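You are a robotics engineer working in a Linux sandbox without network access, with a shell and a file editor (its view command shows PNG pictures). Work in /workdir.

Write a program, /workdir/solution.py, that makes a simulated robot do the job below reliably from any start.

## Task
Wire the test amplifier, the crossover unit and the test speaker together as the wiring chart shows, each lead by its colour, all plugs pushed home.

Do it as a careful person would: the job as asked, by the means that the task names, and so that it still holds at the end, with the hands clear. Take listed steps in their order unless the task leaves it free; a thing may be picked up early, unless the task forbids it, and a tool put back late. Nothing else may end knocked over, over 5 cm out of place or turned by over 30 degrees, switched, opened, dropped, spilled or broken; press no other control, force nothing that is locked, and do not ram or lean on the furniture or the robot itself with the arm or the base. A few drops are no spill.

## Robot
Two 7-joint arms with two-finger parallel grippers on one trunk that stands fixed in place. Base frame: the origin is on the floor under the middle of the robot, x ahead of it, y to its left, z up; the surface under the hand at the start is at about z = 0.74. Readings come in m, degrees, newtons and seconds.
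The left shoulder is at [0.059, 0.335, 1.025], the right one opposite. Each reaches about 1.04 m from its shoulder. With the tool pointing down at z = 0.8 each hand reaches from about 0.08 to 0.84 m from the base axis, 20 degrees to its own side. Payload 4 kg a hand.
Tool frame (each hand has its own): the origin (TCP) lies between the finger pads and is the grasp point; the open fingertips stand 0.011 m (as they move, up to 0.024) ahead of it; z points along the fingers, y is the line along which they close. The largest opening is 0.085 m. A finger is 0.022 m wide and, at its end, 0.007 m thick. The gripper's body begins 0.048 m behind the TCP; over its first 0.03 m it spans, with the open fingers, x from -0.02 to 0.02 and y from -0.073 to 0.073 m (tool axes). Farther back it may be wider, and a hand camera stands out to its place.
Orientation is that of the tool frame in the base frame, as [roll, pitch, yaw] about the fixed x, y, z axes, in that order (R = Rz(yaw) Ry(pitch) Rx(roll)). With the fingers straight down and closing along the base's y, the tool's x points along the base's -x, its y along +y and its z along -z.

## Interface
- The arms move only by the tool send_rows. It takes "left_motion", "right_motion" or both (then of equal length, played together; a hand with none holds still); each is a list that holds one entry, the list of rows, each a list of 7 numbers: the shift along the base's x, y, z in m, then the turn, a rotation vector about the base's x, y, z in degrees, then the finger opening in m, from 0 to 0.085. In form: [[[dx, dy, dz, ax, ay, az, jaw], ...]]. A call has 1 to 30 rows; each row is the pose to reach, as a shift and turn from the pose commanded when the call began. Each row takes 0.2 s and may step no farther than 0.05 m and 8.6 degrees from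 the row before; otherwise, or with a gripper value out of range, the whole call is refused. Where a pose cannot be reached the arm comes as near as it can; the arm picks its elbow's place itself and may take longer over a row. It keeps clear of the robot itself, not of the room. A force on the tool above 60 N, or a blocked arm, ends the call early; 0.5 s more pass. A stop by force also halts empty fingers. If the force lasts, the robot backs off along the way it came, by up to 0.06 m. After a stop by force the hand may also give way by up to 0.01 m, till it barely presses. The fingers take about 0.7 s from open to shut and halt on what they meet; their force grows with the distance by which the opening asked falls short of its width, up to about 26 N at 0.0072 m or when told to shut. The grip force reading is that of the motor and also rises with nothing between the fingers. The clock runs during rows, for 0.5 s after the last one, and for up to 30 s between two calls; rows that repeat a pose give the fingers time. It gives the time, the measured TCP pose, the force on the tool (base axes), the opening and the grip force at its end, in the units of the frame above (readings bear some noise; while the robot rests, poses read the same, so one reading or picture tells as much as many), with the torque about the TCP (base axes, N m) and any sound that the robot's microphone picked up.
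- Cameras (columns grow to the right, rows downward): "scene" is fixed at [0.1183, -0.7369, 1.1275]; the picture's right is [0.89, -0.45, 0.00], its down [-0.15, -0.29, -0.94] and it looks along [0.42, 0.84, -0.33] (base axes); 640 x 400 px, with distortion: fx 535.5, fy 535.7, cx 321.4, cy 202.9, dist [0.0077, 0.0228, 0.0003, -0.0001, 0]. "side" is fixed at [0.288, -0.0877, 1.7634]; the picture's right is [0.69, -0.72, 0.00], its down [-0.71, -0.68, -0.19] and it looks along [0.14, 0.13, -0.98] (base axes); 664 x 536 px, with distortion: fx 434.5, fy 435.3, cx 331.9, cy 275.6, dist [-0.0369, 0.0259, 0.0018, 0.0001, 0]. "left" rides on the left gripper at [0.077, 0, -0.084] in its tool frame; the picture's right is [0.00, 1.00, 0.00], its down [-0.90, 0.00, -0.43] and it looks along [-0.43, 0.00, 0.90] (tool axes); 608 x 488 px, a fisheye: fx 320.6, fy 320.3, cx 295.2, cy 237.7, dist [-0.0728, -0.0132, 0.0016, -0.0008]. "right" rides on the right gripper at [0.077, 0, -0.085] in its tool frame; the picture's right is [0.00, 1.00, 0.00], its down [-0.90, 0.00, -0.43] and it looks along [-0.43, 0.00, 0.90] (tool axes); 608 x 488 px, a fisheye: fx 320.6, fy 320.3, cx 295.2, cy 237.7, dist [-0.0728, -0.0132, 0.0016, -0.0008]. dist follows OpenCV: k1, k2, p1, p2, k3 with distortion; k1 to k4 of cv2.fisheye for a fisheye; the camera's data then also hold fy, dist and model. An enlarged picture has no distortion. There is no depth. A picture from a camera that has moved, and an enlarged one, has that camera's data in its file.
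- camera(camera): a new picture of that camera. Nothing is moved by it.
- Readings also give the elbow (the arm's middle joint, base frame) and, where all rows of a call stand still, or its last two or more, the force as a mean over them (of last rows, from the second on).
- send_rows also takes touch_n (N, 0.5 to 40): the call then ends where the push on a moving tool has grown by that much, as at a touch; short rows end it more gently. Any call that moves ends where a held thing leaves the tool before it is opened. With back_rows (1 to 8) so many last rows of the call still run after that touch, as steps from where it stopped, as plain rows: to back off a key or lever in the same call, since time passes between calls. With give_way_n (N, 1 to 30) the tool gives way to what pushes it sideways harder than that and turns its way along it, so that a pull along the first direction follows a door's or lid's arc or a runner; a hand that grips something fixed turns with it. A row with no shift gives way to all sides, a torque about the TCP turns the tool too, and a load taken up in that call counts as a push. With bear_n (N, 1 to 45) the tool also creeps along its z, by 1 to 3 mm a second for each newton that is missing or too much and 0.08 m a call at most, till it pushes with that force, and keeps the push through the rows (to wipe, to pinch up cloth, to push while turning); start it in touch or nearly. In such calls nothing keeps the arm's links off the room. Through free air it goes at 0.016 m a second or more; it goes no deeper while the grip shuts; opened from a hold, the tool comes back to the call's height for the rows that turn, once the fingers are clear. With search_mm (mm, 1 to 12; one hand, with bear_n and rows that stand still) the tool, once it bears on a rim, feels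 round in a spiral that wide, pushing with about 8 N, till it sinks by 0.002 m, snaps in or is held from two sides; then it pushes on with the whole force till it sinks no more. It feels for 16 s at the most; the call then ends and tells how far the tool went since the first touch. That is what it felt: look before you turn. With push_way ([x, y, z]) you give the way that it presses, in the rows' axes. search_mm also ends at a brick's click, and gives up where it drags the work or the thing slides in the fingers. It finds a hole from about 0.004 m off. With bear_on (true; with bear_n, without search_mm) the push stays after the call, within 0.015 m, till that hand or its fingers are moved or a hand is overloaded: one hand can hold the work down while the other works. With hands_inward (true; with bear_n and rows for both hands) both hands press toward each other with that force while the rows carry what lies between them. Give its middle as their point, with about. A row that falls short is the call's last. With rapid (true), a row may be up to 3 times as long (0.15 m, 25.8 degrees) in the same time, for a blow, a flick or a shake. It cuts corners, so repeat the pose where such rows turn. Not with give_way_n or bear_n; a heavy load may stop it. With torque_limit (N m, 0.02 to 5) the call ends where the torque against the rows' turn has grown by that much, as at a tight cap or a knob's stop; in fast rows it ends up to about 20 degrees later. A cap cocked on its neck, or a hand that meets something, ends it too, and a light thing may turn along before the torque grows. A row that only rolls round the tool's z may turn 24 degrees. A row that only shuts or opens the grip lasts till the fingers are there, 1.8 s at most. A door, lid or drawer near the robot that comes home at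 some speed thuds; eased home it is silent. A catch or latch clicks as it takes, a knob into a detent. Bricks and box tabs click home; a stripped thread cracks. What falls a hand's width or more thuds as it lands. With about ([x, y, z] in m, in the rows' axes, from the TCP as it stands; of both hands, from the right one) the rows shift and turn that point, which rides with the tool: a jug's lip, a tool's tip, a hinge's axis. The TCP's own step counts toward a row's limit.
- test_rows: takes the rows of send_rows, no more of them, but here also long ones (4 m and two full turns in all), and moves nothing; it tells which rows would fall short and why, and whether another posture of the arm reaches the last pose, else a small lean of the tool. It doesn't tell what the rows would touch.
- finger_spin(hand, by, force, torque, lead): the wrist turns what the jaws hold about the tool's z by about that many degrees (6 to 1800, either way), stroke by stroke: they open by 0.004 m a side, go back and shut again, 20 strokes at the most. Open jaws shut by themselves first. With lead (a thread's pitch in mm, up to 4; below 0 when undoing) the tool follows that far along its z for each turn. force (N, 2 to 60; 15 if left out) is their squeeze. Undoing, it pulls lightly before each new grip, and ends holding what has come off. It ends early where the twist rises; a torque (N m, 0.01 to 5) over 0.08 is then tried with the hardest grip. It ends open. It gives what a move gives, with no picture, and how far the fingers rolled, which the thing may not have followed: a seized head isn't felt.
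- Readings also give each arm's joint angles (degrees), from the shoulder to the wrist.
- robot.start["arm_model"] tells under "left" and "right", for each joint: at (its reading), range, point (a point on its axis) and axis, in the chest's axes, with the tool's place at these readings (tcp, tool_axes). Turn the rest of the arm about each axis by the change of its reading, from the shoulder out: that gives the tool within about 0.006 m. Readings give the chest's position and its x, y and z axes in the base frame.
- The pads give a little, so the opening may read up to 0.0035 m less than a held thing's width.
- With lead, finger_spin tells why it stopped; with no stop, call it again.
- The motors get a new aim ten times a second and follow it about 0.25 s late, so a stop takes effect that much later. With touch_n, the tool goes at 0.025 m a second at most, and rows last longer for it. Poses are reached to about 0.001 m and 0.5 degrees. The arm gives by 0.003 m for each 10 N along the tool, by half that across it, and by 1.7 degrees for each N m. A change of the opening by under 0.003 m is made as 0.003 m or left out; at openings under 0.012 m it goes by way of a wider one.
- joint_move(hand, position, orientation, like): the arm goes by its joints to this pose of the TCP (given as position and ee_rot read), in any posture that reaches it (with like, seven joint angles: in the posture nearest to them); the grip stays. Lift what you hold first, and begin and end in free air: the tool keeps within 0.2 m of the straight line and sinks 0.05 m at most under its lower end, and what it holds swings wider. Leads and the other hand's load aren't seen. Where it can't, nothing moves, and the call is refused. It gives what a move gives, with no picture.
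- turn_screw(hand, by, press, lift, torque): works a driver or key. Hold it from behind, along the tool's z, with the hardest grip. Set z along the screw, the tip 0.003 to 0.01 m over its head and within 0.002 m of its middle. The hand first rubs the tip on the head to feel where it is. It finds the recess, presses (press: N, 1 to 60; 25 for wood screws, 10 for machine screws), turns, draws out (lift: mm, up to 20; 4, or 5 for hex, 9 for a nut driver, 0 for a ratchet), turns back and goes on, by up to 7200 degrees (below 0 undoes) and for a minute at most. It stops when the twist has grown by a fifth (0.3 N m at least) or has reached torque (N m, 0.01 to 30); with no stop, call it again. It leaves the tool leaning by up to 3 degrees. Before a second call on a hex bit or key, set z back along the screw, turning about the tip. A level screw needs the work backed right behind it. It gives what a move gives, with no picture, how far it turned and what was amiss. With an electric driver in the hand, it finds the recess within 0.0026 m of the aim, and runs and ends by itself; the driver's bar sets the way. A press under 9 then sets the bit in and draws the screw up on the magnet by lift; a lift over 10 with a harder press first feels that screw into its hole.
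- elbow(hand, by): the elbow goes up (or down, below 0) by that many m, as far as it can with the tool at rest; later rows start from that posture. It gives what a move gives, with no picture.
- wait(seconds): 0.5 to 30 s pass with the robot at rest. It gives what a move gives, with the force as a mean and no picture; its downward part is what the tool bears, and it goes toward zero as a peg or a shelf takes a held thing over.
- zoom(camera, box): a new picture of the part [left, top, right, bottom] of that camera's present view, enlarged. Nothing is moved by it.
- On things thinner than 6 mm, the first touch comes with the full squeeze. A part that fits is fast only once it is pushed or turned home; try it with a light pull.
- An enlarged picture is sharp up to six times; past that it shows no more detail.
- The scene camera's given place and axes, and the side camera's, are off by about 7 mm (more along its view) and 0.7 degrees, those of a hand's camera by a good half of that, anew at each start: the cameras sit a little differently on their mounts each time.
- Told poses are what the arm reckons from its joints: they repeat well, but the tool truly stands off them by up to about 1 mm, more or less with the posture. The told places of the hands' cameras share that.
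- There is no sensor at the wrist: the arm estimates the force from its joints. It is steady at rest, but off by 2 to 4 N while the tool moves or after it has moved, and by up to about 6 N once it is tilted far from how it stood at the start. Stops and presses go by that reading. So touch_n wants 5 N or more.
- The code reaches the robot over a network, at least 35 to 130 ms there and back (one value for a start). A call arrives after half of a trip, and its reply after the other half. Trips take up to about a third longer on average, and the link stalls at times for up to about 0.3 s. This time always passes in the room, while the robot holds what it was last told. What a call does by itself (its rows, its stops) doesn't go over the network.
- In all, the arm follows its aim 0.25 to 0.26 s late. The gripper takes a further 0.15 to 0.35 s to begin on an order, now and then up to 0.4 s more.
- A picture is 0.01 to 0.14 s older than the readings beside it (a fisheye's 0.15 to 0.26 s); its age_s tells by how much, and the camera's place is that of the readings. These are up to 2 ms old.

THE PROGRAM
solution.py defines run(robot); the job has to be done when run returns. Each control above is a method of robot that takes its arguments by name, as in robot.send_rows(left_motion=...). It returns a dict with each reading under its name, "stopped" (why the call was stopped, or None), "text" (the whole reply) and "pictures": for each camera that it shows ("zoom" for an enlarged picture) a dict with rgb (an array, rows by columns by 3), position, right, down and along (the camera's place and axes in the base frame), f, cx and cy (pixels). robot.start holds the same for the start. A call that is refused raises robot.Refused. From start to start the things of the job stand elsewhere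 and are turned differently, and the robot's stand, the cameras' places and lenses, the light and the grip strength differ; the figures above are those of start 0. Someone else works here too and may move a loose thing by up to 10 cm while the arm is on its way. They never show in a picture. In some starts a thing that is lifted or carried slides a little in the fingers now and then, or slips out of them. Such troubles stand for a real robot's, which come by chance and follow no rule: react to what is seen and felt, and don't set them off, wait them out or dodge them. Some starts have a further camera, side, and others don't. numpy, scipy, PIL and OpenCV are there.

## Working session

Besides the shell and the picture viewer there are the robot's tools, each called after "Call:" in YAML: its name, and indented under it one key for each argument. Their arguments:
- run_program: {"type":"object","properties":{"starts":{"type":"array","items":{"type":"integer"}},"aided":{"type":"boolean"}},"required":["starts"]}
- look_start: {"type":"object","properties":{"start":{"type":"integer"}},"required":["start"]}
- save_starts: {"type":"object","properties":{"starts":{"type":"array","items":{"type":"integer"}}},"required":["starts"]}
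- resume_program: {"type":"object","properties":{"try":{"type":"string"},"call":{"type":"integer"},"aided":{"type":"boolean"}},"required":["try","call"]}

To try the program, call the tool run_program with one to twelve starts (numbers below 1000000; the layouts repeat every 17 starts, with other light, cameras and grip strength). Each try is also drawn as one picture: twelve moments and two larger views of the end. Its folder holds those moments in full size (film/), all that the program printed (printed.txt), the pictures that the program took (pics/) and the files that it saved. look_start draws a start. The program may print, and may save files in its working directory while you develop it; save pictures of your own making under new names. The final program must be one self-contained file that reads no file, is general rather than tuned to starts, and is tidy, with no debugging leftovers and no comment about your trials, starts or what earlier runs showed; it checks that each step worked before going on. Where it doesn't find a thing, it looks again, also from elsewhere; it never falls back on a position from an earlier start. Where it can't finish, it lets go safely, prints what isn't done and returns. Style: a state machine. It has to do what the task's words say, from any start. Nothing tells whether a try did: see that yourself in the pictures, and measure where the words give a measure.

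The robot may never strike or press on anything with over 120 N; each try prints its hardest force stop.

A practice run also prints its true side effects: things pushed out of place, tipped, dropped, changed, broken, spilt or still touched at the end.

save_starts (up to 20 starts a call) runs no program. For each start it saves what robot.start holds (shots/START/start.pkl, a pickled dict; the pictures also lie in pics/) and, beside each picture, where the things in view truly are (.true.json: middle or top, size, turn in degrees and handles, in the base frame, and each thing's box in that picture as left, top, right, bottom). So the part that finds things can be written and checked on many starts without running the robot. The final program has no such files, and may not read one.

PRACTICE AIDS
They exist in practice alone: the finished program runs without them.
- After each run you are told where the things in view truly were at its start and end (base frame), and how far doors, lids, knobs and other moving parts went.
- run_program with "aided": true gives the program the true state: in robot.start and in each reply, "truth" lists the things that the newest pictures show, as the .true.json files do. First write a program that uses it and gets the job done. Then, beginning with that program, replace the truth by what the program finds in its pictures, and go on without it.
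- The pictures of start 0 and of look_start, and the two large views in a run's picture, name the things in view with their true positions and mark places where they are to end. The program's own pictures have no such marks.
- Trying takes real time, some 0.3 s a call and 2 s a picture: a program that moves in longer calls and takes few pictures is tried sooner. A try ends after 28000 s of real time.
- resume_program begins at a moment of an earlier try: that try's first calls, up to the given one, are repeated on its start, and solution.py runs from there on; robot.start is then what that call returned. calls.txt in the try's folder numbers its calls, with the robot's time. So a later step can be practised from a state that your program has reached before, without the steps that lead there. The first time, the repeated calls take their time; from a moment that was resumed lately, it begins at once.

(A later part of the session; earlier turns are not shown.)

View /workdir/view/scene_a.png

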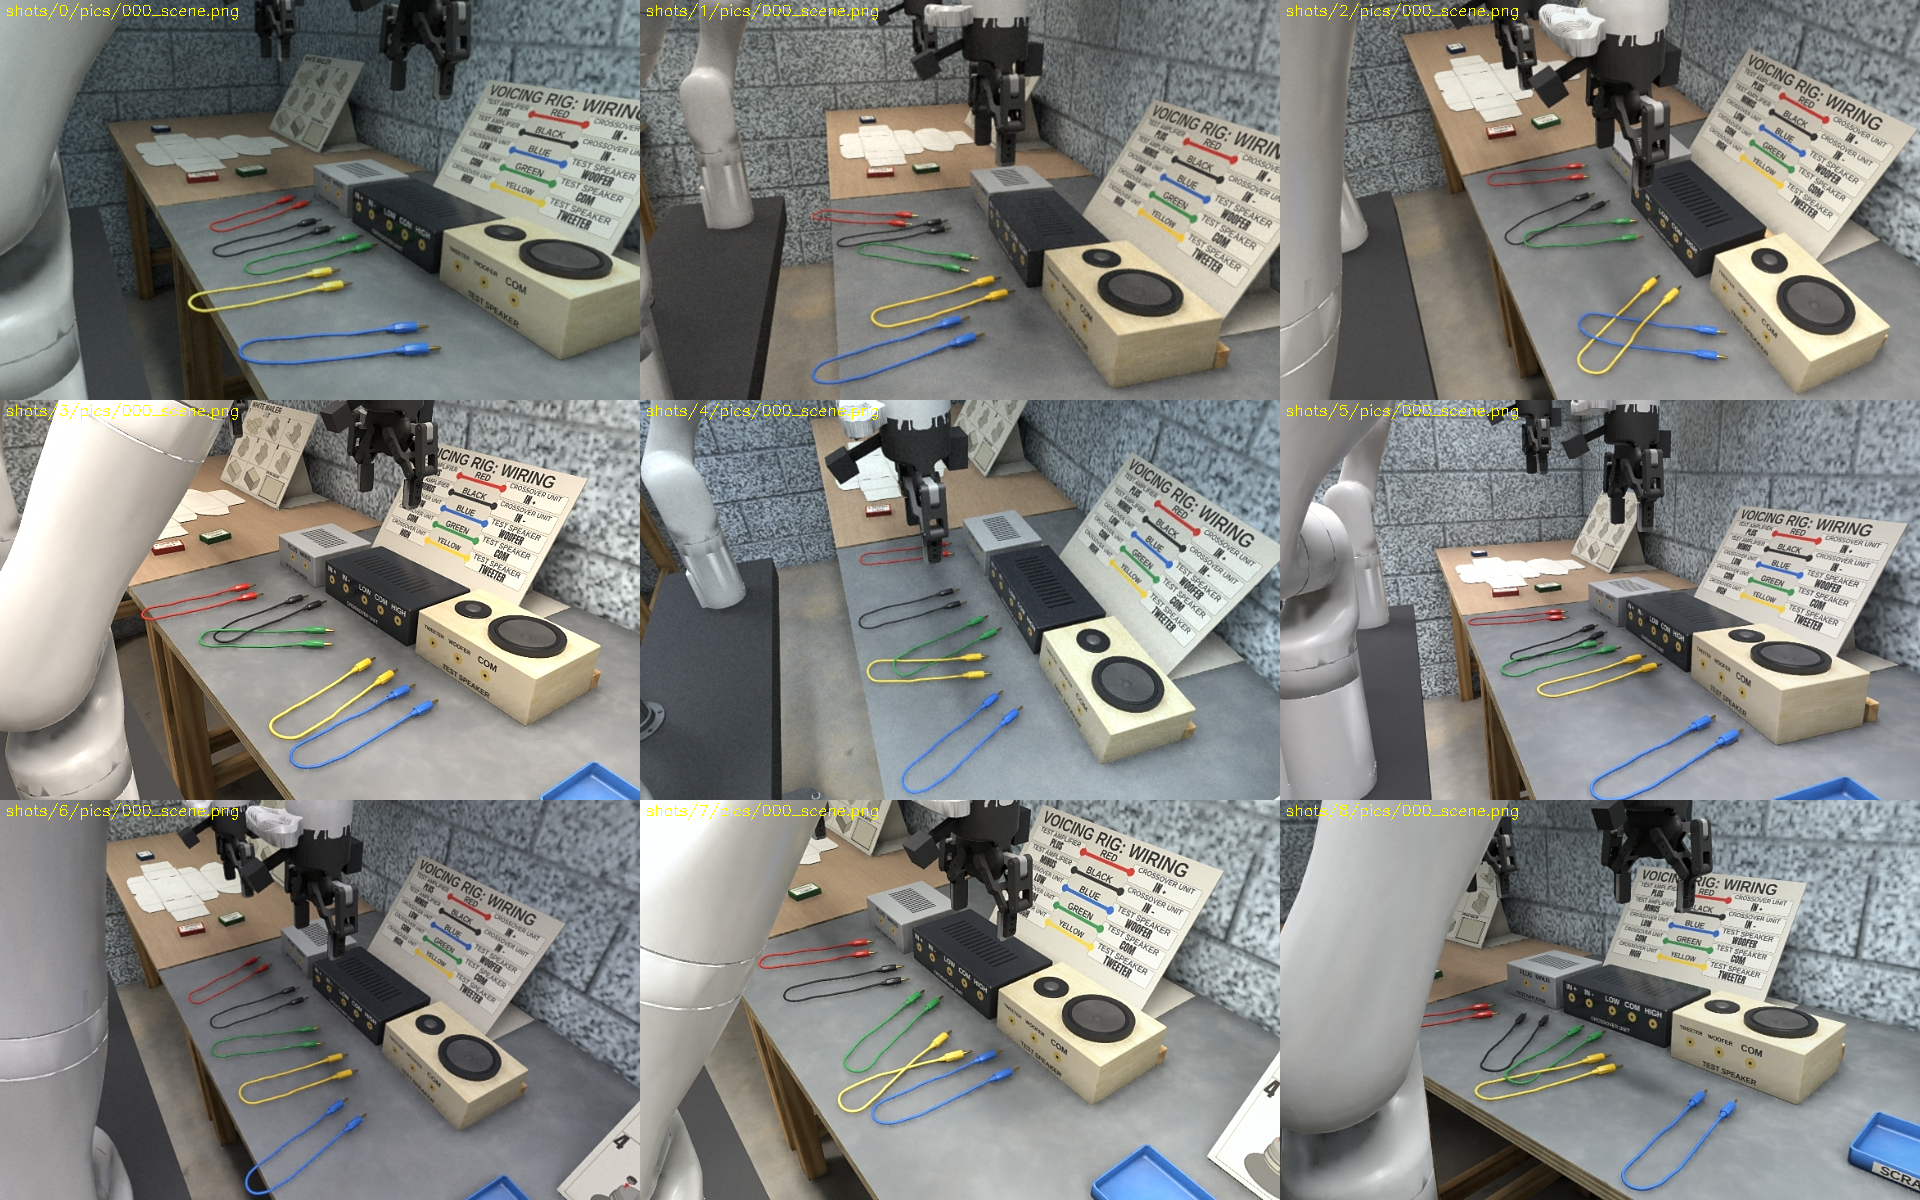

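View /workdir/view/scene_b.png

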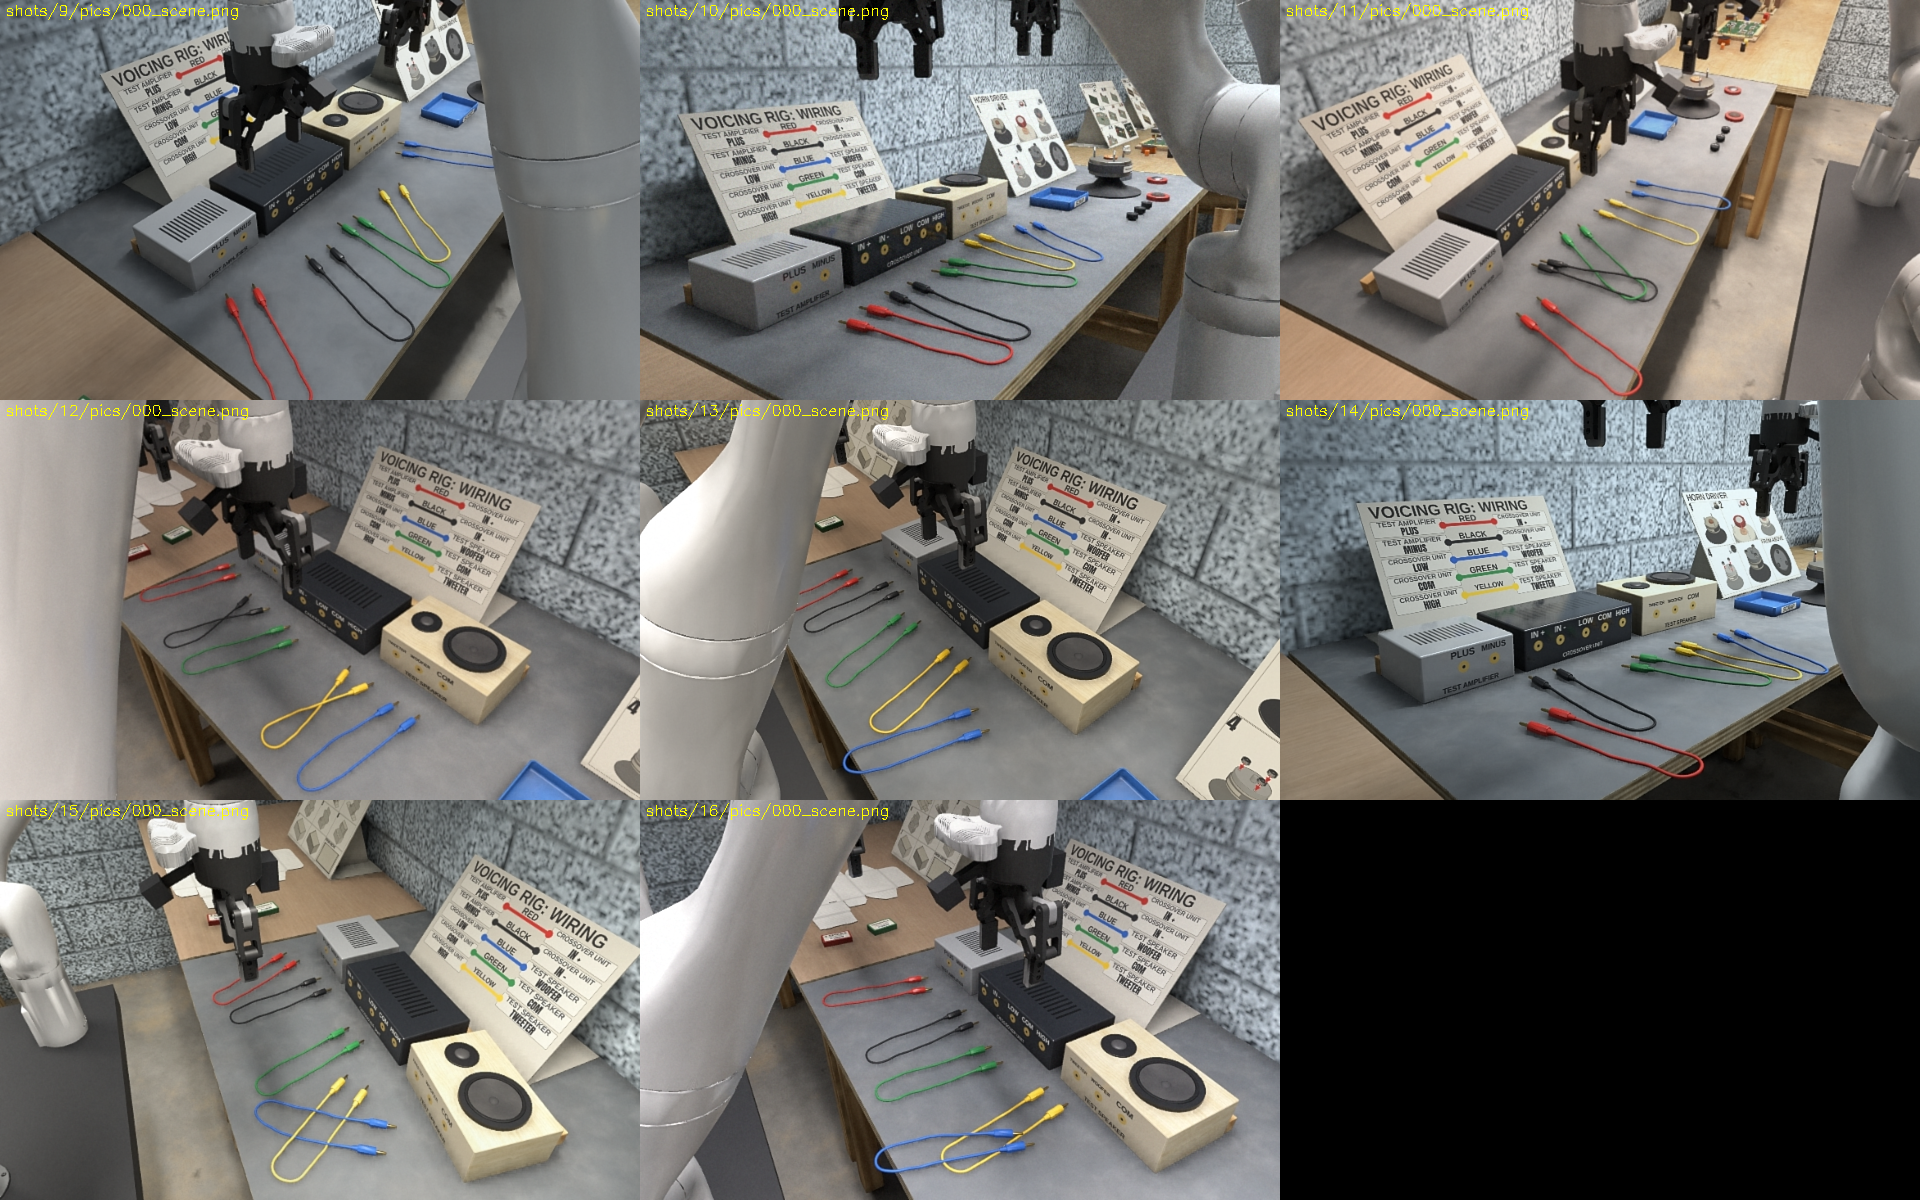

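View /workdir/view/side_a.png

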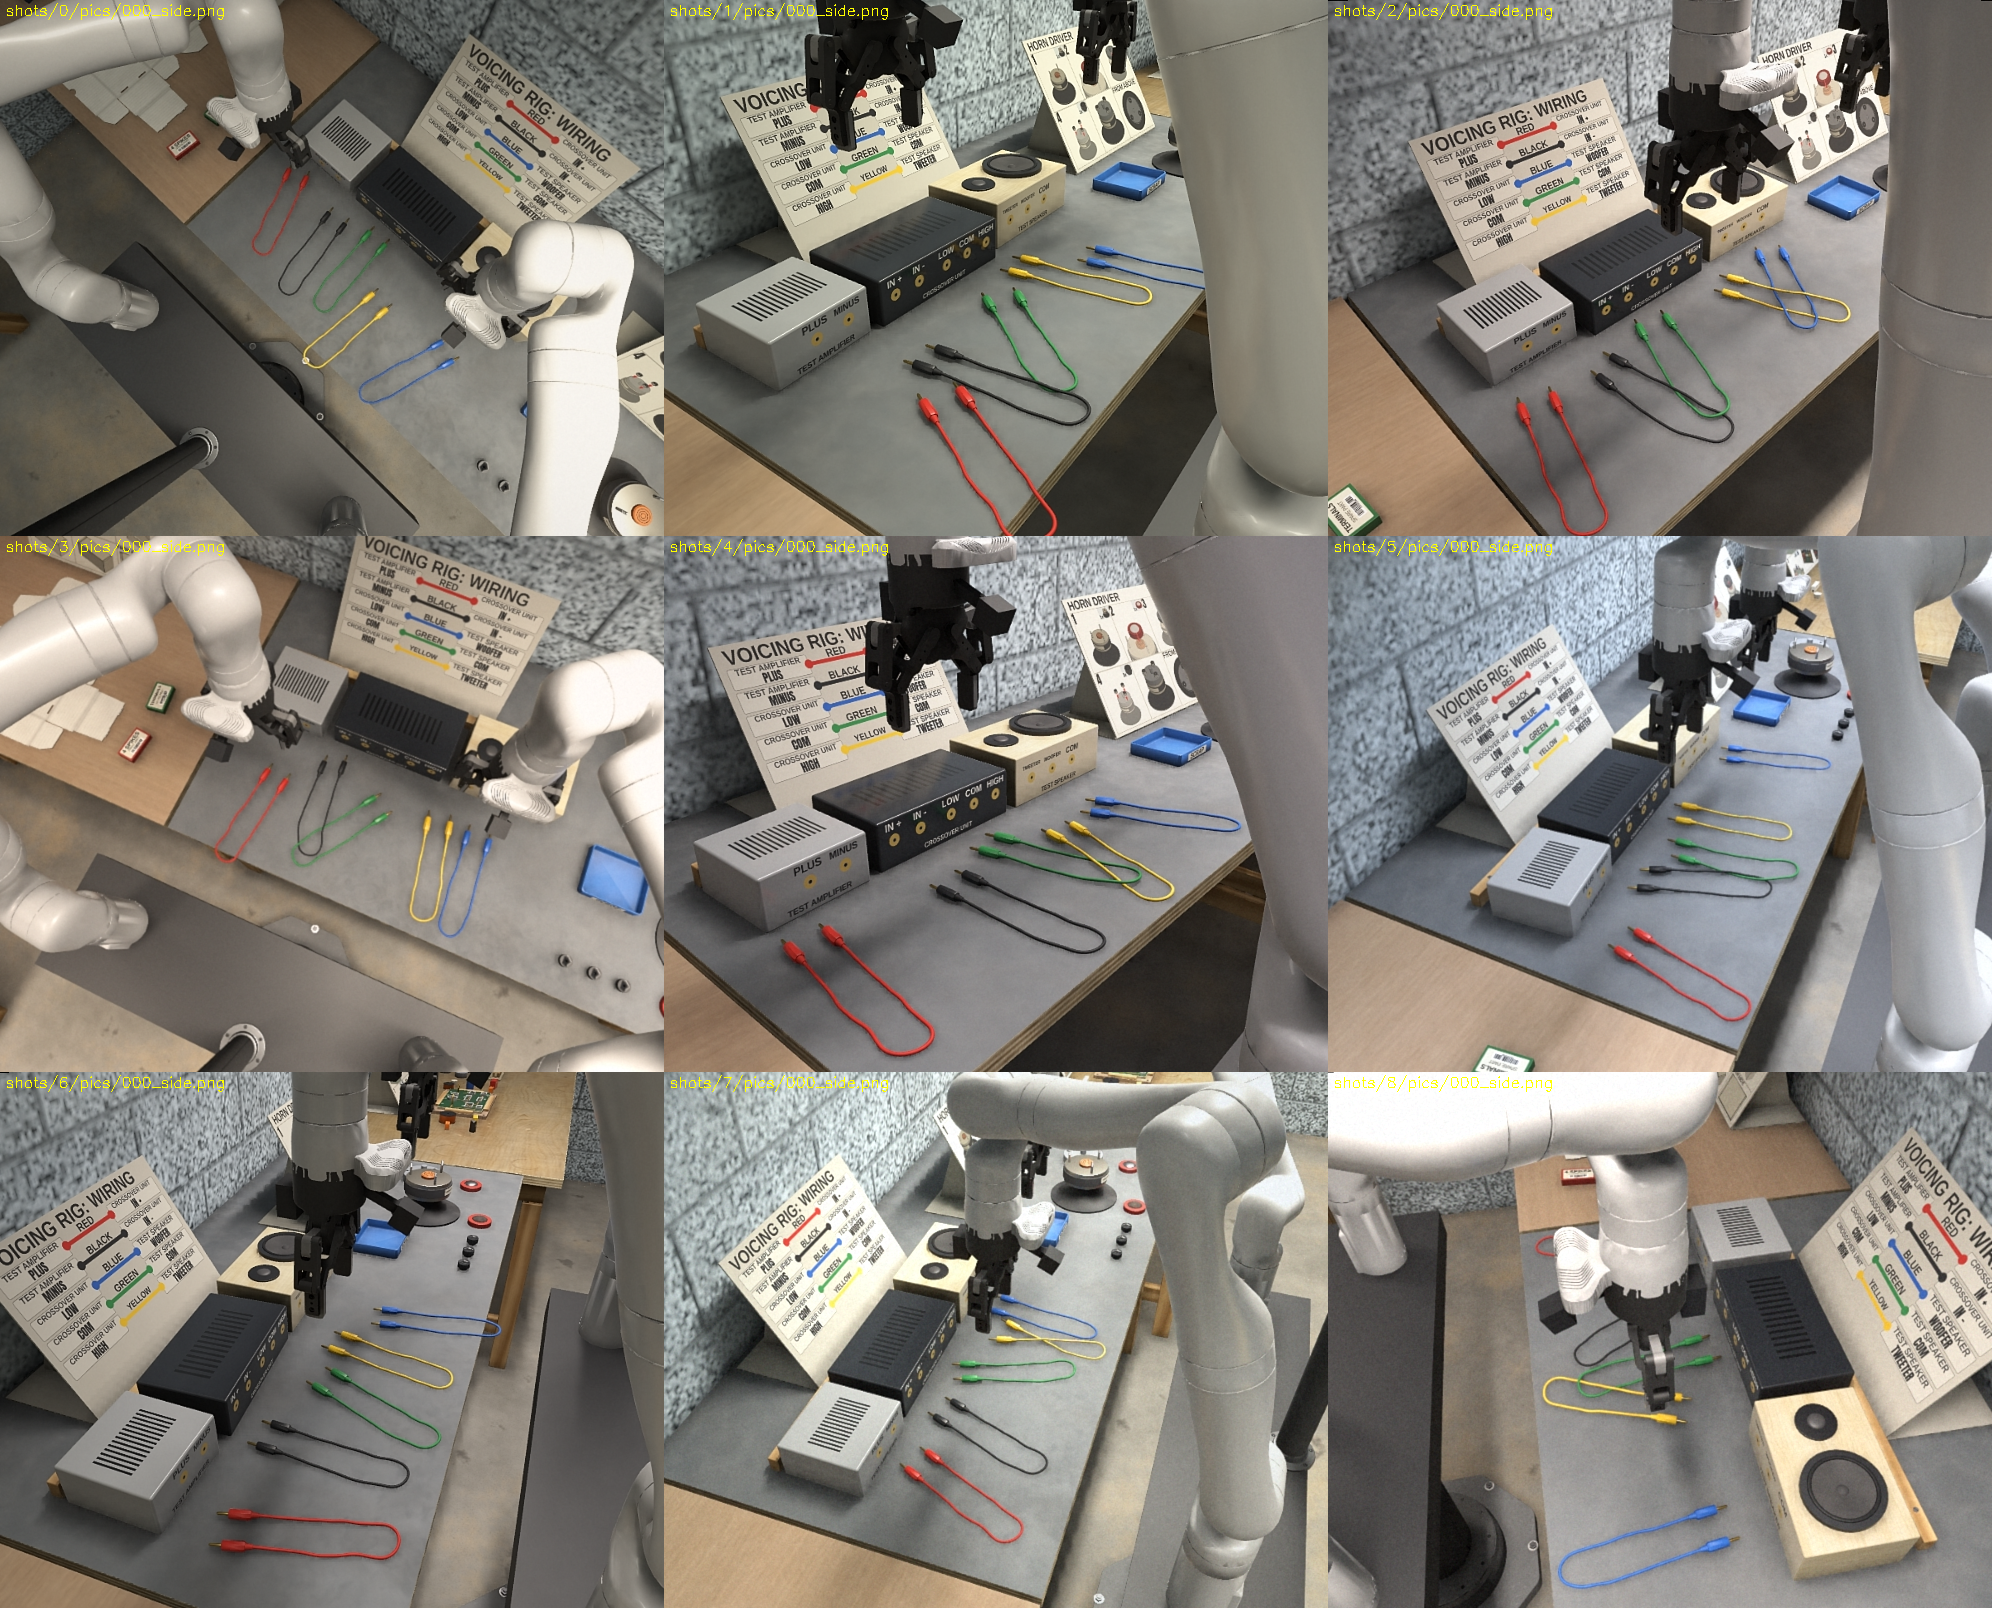

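```bash
cd /workdir; cat > tr.py <<'E'
import json,glob,pickle,numpy as np
def truth(s):
    T={}
    for f in glob.glob(f'shots/{s}/pics/*.true.json'):
        for t in json.load(open(f))['things']:
            T[(t['name'],tuple(t['centre']))]=t
    return list(T.values())
if __name__=='__main__':
  for s in range(17):
    d=pickle.load(open(f'shots/{s}/start.pkl','rb'))
    print('==',s,d['left_position'],d['right_position'],d['chest position'],d['left_ee_rot'],list(d['pictures']), d['pictures']['left']['rgb'].shape, d['pictures']['left']['f'], d['pictures']['left']['model'])
    T=truth(s)
    for t in sorted(T,key=lambda t:t['name']):
        if 'lead' in t['name'] or 'plug' in t['name']: continue
        print('  ',t['name'],t['centre'],t.get('size'),t.get('yaw'))
    print('   ',' '.join('%s(%.3f,%.3f,%.3f,%d)'%(t['name'][:3],*t['centre'],t['yaw']+90) for t in sorted(T,key=lambda t:-t['centre'][1]) if 'plug' in t['name']))
E
python3 tr.py
```

```text
== 0 [0.4891, 0.2358, 1.0631] [0.511, -0.185, 1.0479] [0.0001, -0.0, 1.0248] [-179.9, 0.0, -180.0] ['scene', 'right', 'left', 'side'] (488, 608, 3) 320.6 fisheye
   test speaker [0.685, -0.25, 0.786] [0.23, 0.15, 0.093] -90.0
    red(0.543,0.313,0.747,19) red(0.559,0.268,0.747,19) bla(0.528,0.165,0.747,7) bla(0.535,0.117,0.747,7) gre(0.561,0.060,0.747,2) gre(0.563,0.012,0.747,2) yel(0.455,-0.045,0.747,-6) yel(0.450,-0.093,0.747,-6) blu(0.482,-0.235,0.747,-19) blu(0.467,-0.280,0.747,-19)
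== 1 [0.4912, 0.2317, 1.0685] [0.4866, -0.2426, 1.0375] [0.0, -0.0002, 1.0248] [180.0, -0.1, -180.0] ['scene', 'right', 'left', 'side'] (488, 608, 3) 320.6 fisheye
   test speaker [0.685, -0.25, 0.786] [0.23, 0.15, 0.093] -90.0
    red(0.441,0.246,0.747,-26) red(0.420,0.203,0.747,-25) bla(0.497,0.190,0.747,8) bla(0.495,0.149,0.747,7) gre(0.517,0.019,0.747,-34) gre(0.488,-0.020,0.747,-37) yel(0.532,-0.078,0.747,10) yel(0.541,-0.125,0.747,10) blu(0.447,-0.179,0.747,12) blu(0.457,-0.226,0.747,12)
== 2 [0.4166, 0.1939, 1.0834] [0.4326, -0.1558, 1.1141] [0.0001, 0.0, 1.0249] [-180.0, 0.0, -180.0] ['scene', 'right', 'left', 'side'] (488, 608, 3) 320.6 fisheye
   test speaker [0.723, -0.21, 0.786] [0.23, 0.15, 0.093] -91.0
    red(0.586,0.370,0.747,-17) red(0.572,0.324,0.747,-17) bla(0.552,0.249,0.747,3) bla(0.571,0.206,0.747,12) gre(0.596,0.133,0.747,-21) gre(0.582,0.083,0.747,-16) yel(0.557,-0.044,0.747,23) yel(0.580,-0.083,0.747,22) blu(0.594,-0.176,0.747,-35) blu(0.566,-0.215,0.747,-34)
== 3 [0.4362, 0.1456, 1.0877] [0.495, -0.2238, 1.0534] [0.0001, -0.0, 1.0248] [180.0, 0.0, -179.9] ['scene', 'right', 'left', 'side'] (488, 608, 3) 320.6 fisheye
   test speaker [0.685, -0.3, 0.786] [0.23, 0.15, 0.093] -90.0
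    red(0.473,0.202,0.747,-8) red(0.466,0.155,0.747,-8) bla(0.540,0.092,0.747,1) bla(0.558,0.049,0.747,3) gre(0.509,-0.038,0.747,-35) gre(0.480,-0.076,0.747,-34) yel(0.511,-0.171,0.747,11) yel(0.520,-0.219,0.747,11) blu(0.515,-0.261,0.747,3) blu(0.517,-0.309,0.747,3)
== 4 [0.4892, 0.2379, 1.0146] [0.4364, -0.1445, 1.1109] [0.0001, 0.0, 1.0248] [-179.9, 0.1, -179.8] ['scene', 'right', 'left', 'side'] (488, 608, 3) 320.6 fisheye
   test amplifier [0.729, 0.296, 0.777] [0.16, 0.15, 0.075] -89.0
    red(0.593,0.376,0.747,-7) red(0.587,0.329,0.747,-7) bla(0.553,0.176,0.747,3) bla(0.555,0.128,0.747,3) gre(0.586,0.062,0.747,15) gre(0.598,0.016,0.747,16) yel(0.546,-0.038,0.747,-11) yel(0.535,-0.082,0.747,-13) blu(0.541,-0.144,0.747,26) blu(0.561,-0.188,0.747,26)
== 5 [0.4408, 0.1317, 1.0987] [0.4692, -0.2741, 1.0301] [-0.0001, 0.0, 1.025] [-180.0, 0.1, 180.0] ['scene', 'right', 'left', 'side'] (488, 608, 3) 320.6 fisheye
   test speaker [0.679, -0.35, 0.786] [0.23, 0.15, 0.093] -93.0
    red(0.497,0.217,0.747,-13) red(0.487,0.170,0.747,-13) bla(0.531,0.071,0.747,22) bla(0.533,0.019,0.747,25) gre(0.496,-0.030,0.747,2) gre(0.521,-0.070,0.747,5) yel(0.548,-0.132,0.747,9) yel(0.556,-0.180,0.747,9) blu(0.537,-0.381,0.747,16) blu(0.551,-0.427,0.747,16)
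== 6 [0.4347, 0.1499, 1.0502] [0.4202, -0.1867, 1.1087] [0.0003, 0.0001, 1.0246] [179.9, 0.0, 180.0] ['scene', 'right', 'left', 'side'] (488, 608, 3) 320.6 fisheye
   test amplifier [0.676, 0.249, 0.777] [0.16, 0.15, 0.075] -91.0
    red(0.508,0.316,0.747,16) red(0.521,0.269,0.747,16) bla(0.537,0.149,0.747,-2) bla(0.535,0.101,0.747,-2) gre(0.507,-0.001,0.747,-21) gre(0.489,-0.046,0.747,-21) yel(0.515,-0.106,0.747,-9) yel(0.507,-0.153,0.747,-9) blu(0.451,-0.212,0.747,11) blu(0.460,-0.259,0.747,11)
== 7 [0.4332, 0.1536, 1.0588] [0.4898, -0.2378, 1.0457] [0.0001, 0.0002, 1.0248] [180.0, 0.1, -180.0] ['scene', 'right', 'left', 'side'] (488, 608, 3) 320.6 fisheye
   test speaker [0.685, -0.25, 0.786] [0.23, 0.15, 0.093] -90.0
    red(0.547,0.257,0.747,-22) red(0.529,0.213,0.747,-22) bla(0.548,0.132,0.747,-19) bla(0.532,0.086,0.747,-19) gre(0.536,0.018,0.747,19) gre(0.554,-0.019,0.747,18) yel(0.509,-0.110,0.747,196) yel(0.505,-0.159,0.748,162) blu(0.548,-0.191,0.747,-5) blu(0.544,-0.239,0.747,-5)
== 8 [0.525, 0.1406, 1.0087] [0.4757, -0.2627, 1.0433] [-0.0002, -0.0002, 1.0248] [180.0, 0.0, -179.9] ['scene', 'right', 'left', 'side'] (488, 608, 3) 320.6 fisheye
   test amplifier [0.735, 0.195, 0.777] [0.16, 0.15, 0.075] -90.0
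    red(0.561,0.237,0.747,-27) red(0.540,0.194,0.747,-27) bla(0.575,0.126,0.747,28) bla(0.598,0.084,0.747,28) gre(0.604,0.002,0.747,10) gre(0.611,-0.045,0.747,5) yel(0.545,-0.107,0.747,-20) yel(0.527,-0.146,0.747,-22) blu(0.548,-0.305,0.747,6) blu(0.553,-0.352,0.747,6)
== 9 [0.4849, 0.2454, 1.0382] [0.5184, -0.1631, 1.0309] [-0.0001, 0.0001, 1.0249] [180.0, 0.1, -179.9] ['scene', 'right', 'left', 'side'] (488, 608, 3) 320.6 fisheye
   test speaker [0.685, -0.25, 0.786] [0.23, 0.15, 0.093] -90.0
    red(0.538,0.311,0.747,-26) red(0.518,0.267,0.747,-26) bla(0.486,0.154,0.747,-17) bla(0.472,0.108,0.747,-17) gre(0.493,0.039,0.747,-7) gre(0.480,0.002,0.747,-7) yel(0.493,-0.096,0.747,-33) yel(0.470,-0.138,0.747,-39) blu(0.535,-0.270,0.747,22) blu(0.553,-0.314,0.747,22)
== 10 [0.4217, 0.3449, 1.0825] [0.4547, -0.07, 1.111] [0.0001, -0.0003, 1.0247] [-179.8, 0.1, 179.9] ['scene', 'right', 'left', 'side'] (488, 608, 3) 320.6 fisheye
   test amplifier [0.685, 0.345, 0.777] [0.16, 0.15, 0.075] -90.0
    red(0.507,0.345,0.747,9) red(0.515,0.298,0.747,9) bla(0.519,0.246,0.747,-7) bla(0.513,0.198,0.747,-7) gre(0.513,0.124,0.747,17) gre(0.527,0.078,0.747,17) yel(0.559,-0.023,0.747,-6) yel(0.555,-0.070,0.747,-9) blu(0.522,-0.161,0.747,-31) blu(0.503,-0.204,0.747,-28)
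== 11 [0.4701, 0.2713, 1.0605] [0.4535, -0.0774, 1.0806] [0.0002, -0.0001, 1.0246] [-179.9, 0.0, 180.0] ['scene', 'right', 'left', 'side'] (488, 608, 3) 320.6 fisheye
   test amplifier [0.762, 0.344, 0.777] [0.16, 0.15, 0.075] -90.0
    red(0.574,0.354,0.747,-14) red(0.562,0.307,0.747,-14) bla(0.617,0.231,0.747,4) bla(0.608,0.212,0.747,11) gre(0.622,0.138,0.747,-30) gre(0.601,0.098,0.747,-29) yel(0.590,0.024,0.747,-3) yel(0.587,-0.023,0.747,-3) blu(0.556,-0.081,0.747,10) blu(0.565,-0.128,0.747,10)
== 12 [0.5108, 0.3397, 1.0742] [0.4489, -0.1001, 1.1058] [-0.0, -0.0001, 1.0248] [-180.0, 0.0, -180.0] ['scene', 'right', 'left', 'side'] (488, 608, 3) 320.6 fisheye
   test amplifier [0.785, 0.295, 0.777] [0.16, 0.15, 0.075] -90.0
    red(0.655,0.394,0.747,-17) red(0.641,0.348,0.747,-17) bla(0.610,0.247,0.748,194) bla(0.612,0.196,0.747,159) gre(0.607,0.117,0.747,-20) gre(0.593,0.072,0.747,-17) yel(0.617,-0.074,0.748,194) yel(0.620,-0.119,0.747,164) blu(0.620,-0.184,0.747,-10) blu(0.624,-0.232,0.747,-5)
== 13 [0.4137, 0.2006, 1.0889] [0.4159, -0.1976, 1.0757] [-0.0001, -0.0001, 1.0247] [-180.0, 0.1, -180.0] ['scene', 'right', 'left', 'side'] (488, 608, 3) 320.6 fisheye
   test speaker [0.62, -0.257, 0.786] [0.23, 0.15, 0.093] -87.0
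    red(0.423,0.301,0.747,8) red(0.430,0.254,0.747,8) bla(0.482,0.196,0.747,3) bla(0.485,0.148,0.747,3) gre(0.447,0.067,0.747,18) gre(0.462,0.021,0.747,18) yel(0.473,-0.088,0.747,16) yel(0.486,-0.134,0.747,16) blu(0.420,-0.231,0.747,-14) blu(0.409,-0.278,0.747,-14)
== 14 [0.4356, 0.147, 1.1084] [0.4759, -0.2627, 1.0087] [0.0001, -0.0001, 1.0247] [180.0, 0.0, 179.9] ['scene', 'right', 'left', 'side'] (488, 608, 3) 320.6 fisheye
   black thumb nut [0.45, -0.53, 0.748] [0.026, 0.026, 0.016] 90.0
    red(0.534,0.204,0.747,16) red(0.547,0.158,0.747,16) bla(0.653,0.110,0.747,-2) bla(0.651,0.062,0.747,-2) gre(0.588,-0.048,0.747,27) gre(0.608,-0.093,0.747,28) yel(0.587,-0.168,0.747,11) yel(0.600,-0.202,0.747,11) blu(0.582,-0.292,0.747,-11) blu(0.573,-0.339,0.747,-11)
== 15 [0.4219, 0.3431, 1.0876] [0.3743, -0.0375, 1.0911] [0.0002, -0.0001, 1.0247] [180.0, 0.1, -180.0] ['scene', 'right', 'left', 'side'] (488, 608, 3) 320.6 fisheye
   test amplifier [0.735, 0.345, 0.777] [0.16, 0.15, 0.075] -90.0
    red(0.556,0.420,0.747,24) red(0.576,0.376,0.747,24) bla(0.596,0.296,0.747,8) bla(0.603,0.248,0.747,8) gre(0.587,0.111,0.747,15) gre(0.599,0.064,0.747,15) yel(0.532,-0.016,0.747,31) yel(0.559,-0.056,0.747,36) blu(0.562,-0.123,0.747,-32) blu(0.522,-0.162,0.747,-32)
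== 16 [0.4248, 0.1753, 1.0725] [0.4779, -0.2598, 1.089] [0.0001, 0.0, 1.0248] [180.0, 0.0, 180.0] ['scene', 'right', 'left', 'side'] (488, 608, 3) 320.6 fisheye
   test speaker [0.734, -0.301, 0.786] [0.23, 0.15, 0.093] -91.0
    red(0.566,0.232,0.747,-14) red(0.555,0.185,0.747,-14) bla(0.582,0.070,0.747,2) bla(0.584,0.022,0.747,2) gre(0.566,-0.054,0.747,-5) gre(0.562,-0.101,0.747,-5) yel(0.597,-0.201,0.747,7) blu(0.501,-0.247,0.747,-29) yel(0.602,-0.249,0.747,7) blu(0.503,-0.277,0.747,-17)
```

```bash
cd /workdir; cat > lib0.py <<'E'
import numpy as np, cv2, pickle, time
from scipy.spatial.transform import Rotation as Rot
def toolR(tilt=0,yaw=0):
    return Rot.from_euler('z',yaw,degrees=True).as_matrix()@Rot.from_euler('y',-tilt,degrees=True).as_matrix()@np.diag([-1.,1,-1])
class Arm:
    def __init__(s,robot,h):
        s.r=robot;s.h=h;st=robot.start
        s.p=np.array(st[h+'_position']);s.R=Rot.from_euler('xyz',st[h+'_ee_rot'],degrees=True).as_matrix();s.jaw=0.085
    def go(s,p,R=None,jaw=None,step=0.04,hold=0,**kw):
        R=s.R if R is None else R; jaw=s.jaw if jaw is None else jaw
        d=np.array(p)-s.p; rv=Rot.from_matrix(R@s.R.T).as_rotvec(degrees=True)
        n=max(1,int(np.ceil(max(np.linalg.norm(d)/step,np.linalg.norm(rv)/7))))
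        rows=[[*(d*k/n),*(rv*k/n),jaw] for k in range(1,n+1)]
        rows+= [rows[-1]]*hold
        rows=[[float(x) for x in r] for r in rows]
        t=time.time()
        o=s.r.send_rows(**{s.h+'_motion':[rows]},**kw)
        s.p=np.array(p,float);s.R=R;s.jaw=jaw
        s.o=o
        print('go',s.h,np.round(p,4),'->',o[s.h+'_position'],o[s.h+'_ee_rot'],'F',o[s.h+'_contact_force'],'w',o[s.h+'_gripper_width'],o[s.h+'_gripper_force'],o['stopped'],'t',o['t'],list(o.get('pictures',{})),round(time.time()-t,2))
        return o
def save(o,name):
    pickle.dump(o,open(name+'.pkl','wb'))
E
cat > ex1.py <<'E'
def run(robot):
    A=Arm(robot,'right')
    print([k for k in robot.start])
    print(robot.start.get('truth'))
    o=A.go([0.46,-0.235,0.86],toolR(0,-19))
    print(o['text'])
    o=robot.camera(camera='right');print(o['text']);save(o,'a')
    o=A.go([0.475,-0.233,0.79],toolR(0,-19),jaw=0.035,hold=3)
    o=robot.camera(camera='right');save(o,'b')
    o=robot.zoom(camera='right',box=[220,200,380,360]);print(o['text']);save(o,'c')
    print({k:v for k,v in o['pictures']['zoom'].items() if k!='rgb'},o['pictures']['zoom']['rgb'].shape)
    o=A.go([0.50,-0.25,0.84],toolR(35,0),jaw=0.085,hold=3)
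    o=robot.camera(camera='right');save(o,'d')
    o=robot.zoom(camera='right',box=[120,60,480,330]);save(o,'e')
    o=A.go([0.50,-0.0,0.84],toolR(35,0),jaw=0.085,hold=3)
    o=robot.camera(camera='right');save(o,'f')
    o=robot.zoom(camera='scene',box=[370,300,470,370]);save(o,'g')
    o=robot.camera(camera='scene');save(o,'h')
E
cat lib0.py ex1.py > solution.py
```

```text
(no output)
```

Call:
run_program:
  starts: [0]
  aided: true

```text
start 0: the program ran to its end; ended at 10 s after 12 calls; force stops 0; side effects: none; picture: runs/002_start0/film.png
truly, at the start (base frame, m): black lead middle [0.408, 0.124, 0.743]; black plug middle [0.528, 0.165, 0.747], turned -83.0 degrees; black plug middle [0.535, 0.117, 0.747], turned -83.0 degrees; red lead middle [0.433, 0.249, 0.743]; red plug middle [0.543, 0.313, 0.747], turned -71.0 degrees; red plug middle [0.559, 0.268, 0.747], turned -71.0 degrees; blue lead middle [0.357, -0.217, 0.743]; blue plug middle [0.482, -0.235, 0.747], turned -109.0 degrees; blue plug middle [0.467, -0.28, 0.747], turned -109.0 degrees; green lead middle [0.438, 0.03, 0.743]; green plug middle [0.561, 0.06, 0.747], turned -88.0 degrees; green plug middle [0.563, 0.012, 0.747], turned -88.0 degrees; yellow lead middle [0.329, -0.056, 0.743]; yellow plug middle [0.455, -0.045, 0.747], turned -96.0 degrees; yellow plug middle [0.45, -0.093, 0.747], turned -96.0 degrees; test speaker middle [0.685, -0.25, 0.786], turned -90.0 degrees
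truly, at the end (base frame, m): black lead middle [0.408, 0.124, 0.743]; black plug middle [0.528, 0.165, 0.747], turned -83.0 degrees; black plug middle [0.535, 0.117, 0.747], turned -83.0 degrees; red lead middle [0.433, 0.249, 0.743]; red plug middle [0.543, 0.313, 0.747], turned -71.0 degrees; red plug middle [0.559, 0.268, 0.747], turned -71.0 degrees; blue lead middle [0.357, -0.217, 0.743]; blue plug middle [0.482, -0.235, 0.747], turned -109.0 degrees; blue plug middle [0.467, -0.28, 0.747], turned -109.0 degrees; green lead middle [0.438, 0.03, 0.743]; green plug middle [0.561, 0.06, 0.747], turned -88.0 degrees; green plug middle [0.563, 0.012, 0.747], turned -88.0 degrees; yellow lead middle [0.329, -0.056, 0.743]; yellow plug middle [0.455, -0.045, 0.747], turned -96.0 degrees; yellow plug middle [0.45, -0.093, 0.747], turned -96.0 degrees; crossover unit middle [0.685, 0.015, 0.777], turned -90.0 degrees
e': 'green plug', 'centre': [0.561, 0.06, 0.747], 'size': [0.014, 0.014, 0.057], 'yaw': -88.0, 'tilt': 90, 'foot_top_z': [0.739, 0.754]}, {'name': 'green plug', 'centre': [0.563, 0.012, 0.747], 'size': [0.014, 0.014, 0.057], 'yaw': -88.0, 'tilt': 90, 'foot_top_z': [0.739, 0.754]}, {'name': 'yellow lead', 'centre': [0.329, -0.056, 0.743], 'corners': [[0.249, -0.066, 0.742], [0.424, -0.09, 0.747], [0.429, -0.042, 0.747], [0.252, -0.028, 0.742]], 'top_z': 0.747}, {'name': 'yellow plug', 'centre': [0.455, -0.045, 0.747], 'size': [0.014, 0.014, 0.057], 'yaw': -96.0, 'tilt': 90, 'foot_top_z': [0.739, 0.754]}, {'name': 'yellow plug', 'centre': [0.45, -0.093, 0.747], 'size': [0.014, 0.014, 0.057], 'yaw': -96.0, 'tilt': 90, 'foot_top_z': [0.739, 0.754]}, {'name': 'test speaker', 'centre': [0.685, -0.25, 0.786], 'size': [0.23, 0.15, 0.093], 'yaw': -90.0, 'tilt': 0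, 'foot_top_z': [0.74, 0.833]}]
go right [ 0.46  -0.235  0.86 ] -> [0.4597, -0.2351, 0.8597] [-179.9, 0.0, 161.2] F [1.5, 0.3, 1.3] w 0.0852 0.0 None t 1.8 [] 0.8
t: 1.8
left_position: [0.4891, 0.2358, 1.0631]
left_ee_rot: [-179.9, 0.0, -180.0]
left_contact_force: [-0.5, -0.5, -0.2]
left_moment: [0.08, -0.08, -0.01]
left_gripper_width: 0.0852
left_gripper_force: 0.1
left_joint angles: [-15.9, 23.1, -42.7, 80.7, 15.5, 82.2, 153.5]
left_elbow: [0.2128, 0.381, 1.414]
right_position: [0.4597, -0.2351, 0.8597]
right_ee_rot: [-179.9, 0.0, 161.2]
right_contact_force: [1.5, 0.3, 1.3]
right_moment: [-0.12, 0.21, 0.18]
right_gripper_width: 0.0852
right_gripper_force: 0.0
right_joint angles: [-12.0, 33.1, -36.5, 107.9, 26.2, 47.7, 123.0]
right_elbow: [0.2799, -0.384, 1.3788]
right joints allow a turn about the tool's z of: [360.0, -90.0]
chest position: [0.0001, -0.0, 1.0248]
chest axes: [[1.0, 0.0, 0.0], [0.0, 1.0, 0.0], [0.0, 0.0, 1.0]]
taken
go right [ 0.475 -0.233  0.79 ] -> [0.4748, -0.2332, 0.7896] [180.0, -0.2, 161.0] F [-0.6, -0.5, -0.3] w 0.0348 0.0 None t 3.4 [] 0.64
3.47 times; it has an f, cx and cy of its own
{'position': array([ 0.4014, -0.208 ,  0.8743]), 'right': array([0.3271, 0.945 , 0.0015]), 'down': array([ 0.8543, -0.2963,  0.4271]), 'along': array([ 0.404 , -0.1384, -0.9042]), 'f': 1111.8, 'cx': 284.4, 'cy': 138.1, 'age_s': 0.224} (608, 608, 3)
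go right [ 0.5  -0.25  0.84] -> [0.4999, -0.25, 0.84] [-179.9, 34.9, 179.9] F [0.9, 1.4, 1.9] w 0.0852 0.1 None t 6.7 [] 1.31
go right [ 0.5  -0.    0.84] -> [0.4997, -0.0001, 0.8402] [-179.9, 34.9, 179.9] F [2.0, 0.1, 1.7] w 0.0852 0.1 None t 9.3 [] 1.06
```

```bash
cd /workdir; ls -R runs/002_start0; cat runs/002_start0/calls.txt; head -c 1500 runs/002_start0/printed.txt; python3 mont.py view/a.png 3 1 runs/002_start0/pics/*.png
```

```text
runs/002_start0:
a.pkl
b.pkl
c.pkl
calls.txt
d.pkl
e.pkl
f.pkl
film
film.png
g.pkl
h.pkl
pics
printed.txt
solution.py

runs/002_start0/film:
00_0s.png
01_0s.png
02_7s.png
03_7s.png
04_7s.png
05_7s.png
06_10s.png
07_10s.png
08_10s.png
09_10s.png
10_10s.png
11_10s.png

runs/002_start0/pics:
000_left.json
000_left.png
000_right.json
000_right.png
000_scene.json
000_scene.png
000_side.json
000_side.png
002_right.json
002_right.png
004_right.json
004_right.png
005_zoom.json
005_zoom.png
008_right.json
008_right.png
009_zoom.json
009_zoom.png
011_right.json
011_right.png
012_zoom.json
012_zoom.png
013_scene.json
013_scene.png
1 1.8 s send_rows
2 1.8 s camera
3 3.4 s send_rows
4 3.4 s camera
5 3.5 s zoom
6 6.7 s send_rows
7 6.7 s camera
8 6.8 s zoom
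9 9.3 s send_rows
10 9.4 s camera
11 9.4 s zoom
12 9.5 s camera
['stopped', 'text', 't', 'left_position', 'left_ee_rot', 'left_contact_force', 'left_moment', 'left_gripper_width', 'left_gripper_force', 'left_joint angles', 'left_elbow', 'right_position', 'right_ee_rot', 'right_contact_force', 'right_moment', 'right_gripper_width', 'right_gripper_force', 'right_joint angles', 'right_elbow', 'chest position', 'chest axes', 'truth', 'pictures', 'arm_model']
[{'name': 'black lead', 'centre': [0.408, 0.124, 0.743], 'corners': [[0.327, 0.128, 0.742], [0.331, 0.093, 0.742], [0.508, 0.114, 0.747], [0.502, 0.161, 0.747]], 'top_z': 0.747}, {'name': 'black plug', 'centre': [0.528, 0.165, 0.747], 'size': [0.014, 0.014, 0.057], 'yaw': -83.0, 'tilt': 90, 'foot_top_z': [0.739, 0.754]}, {'name': 'black plug', 'centre': [0.535, 0.117, 0.747], 'size': [0.014, 0.014, 0.057], 'yaw': -83.0, 'tilt': 90, 'foot_top_z': [0.739, 0.754]}, {'name': 'red lead', 'centre': [0.433, 0.249, 0.743], 'corners': [[0.351, 0.242, 0.742], [0.36, 0.205, 0.742], [0.534, 0.259, 0.747], [0.518, 0.304, 0.747]], 'top_z': 0.747}, {'name': 'red plug', 'centre': [0.543, 0.313, 0.747], 'size': [0.014, 0.014, 0.057], 'yaw': -71.0, 'tilt': 90, 'foot_top_z': [0.74, 0.754]}, {'name': 'red plug', 'centre': [0.559, 0.268, 0.747], 'size': [0.014, 0.014, 0.057], 'yaw': -71.0, 'tilt': 90, 'foot_top_z': [0.739, 0.754]}, {'name': 'blue lead', 'centre': [0.357, -0.217, 0.743], 'corners': [[0.273, -0.201, 0.742], [0.442, -0.272, 0.747], [0.457, -0.226, 0.747], [0.283, -0.174, 0.742]], 'top_z': 0.747}
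```

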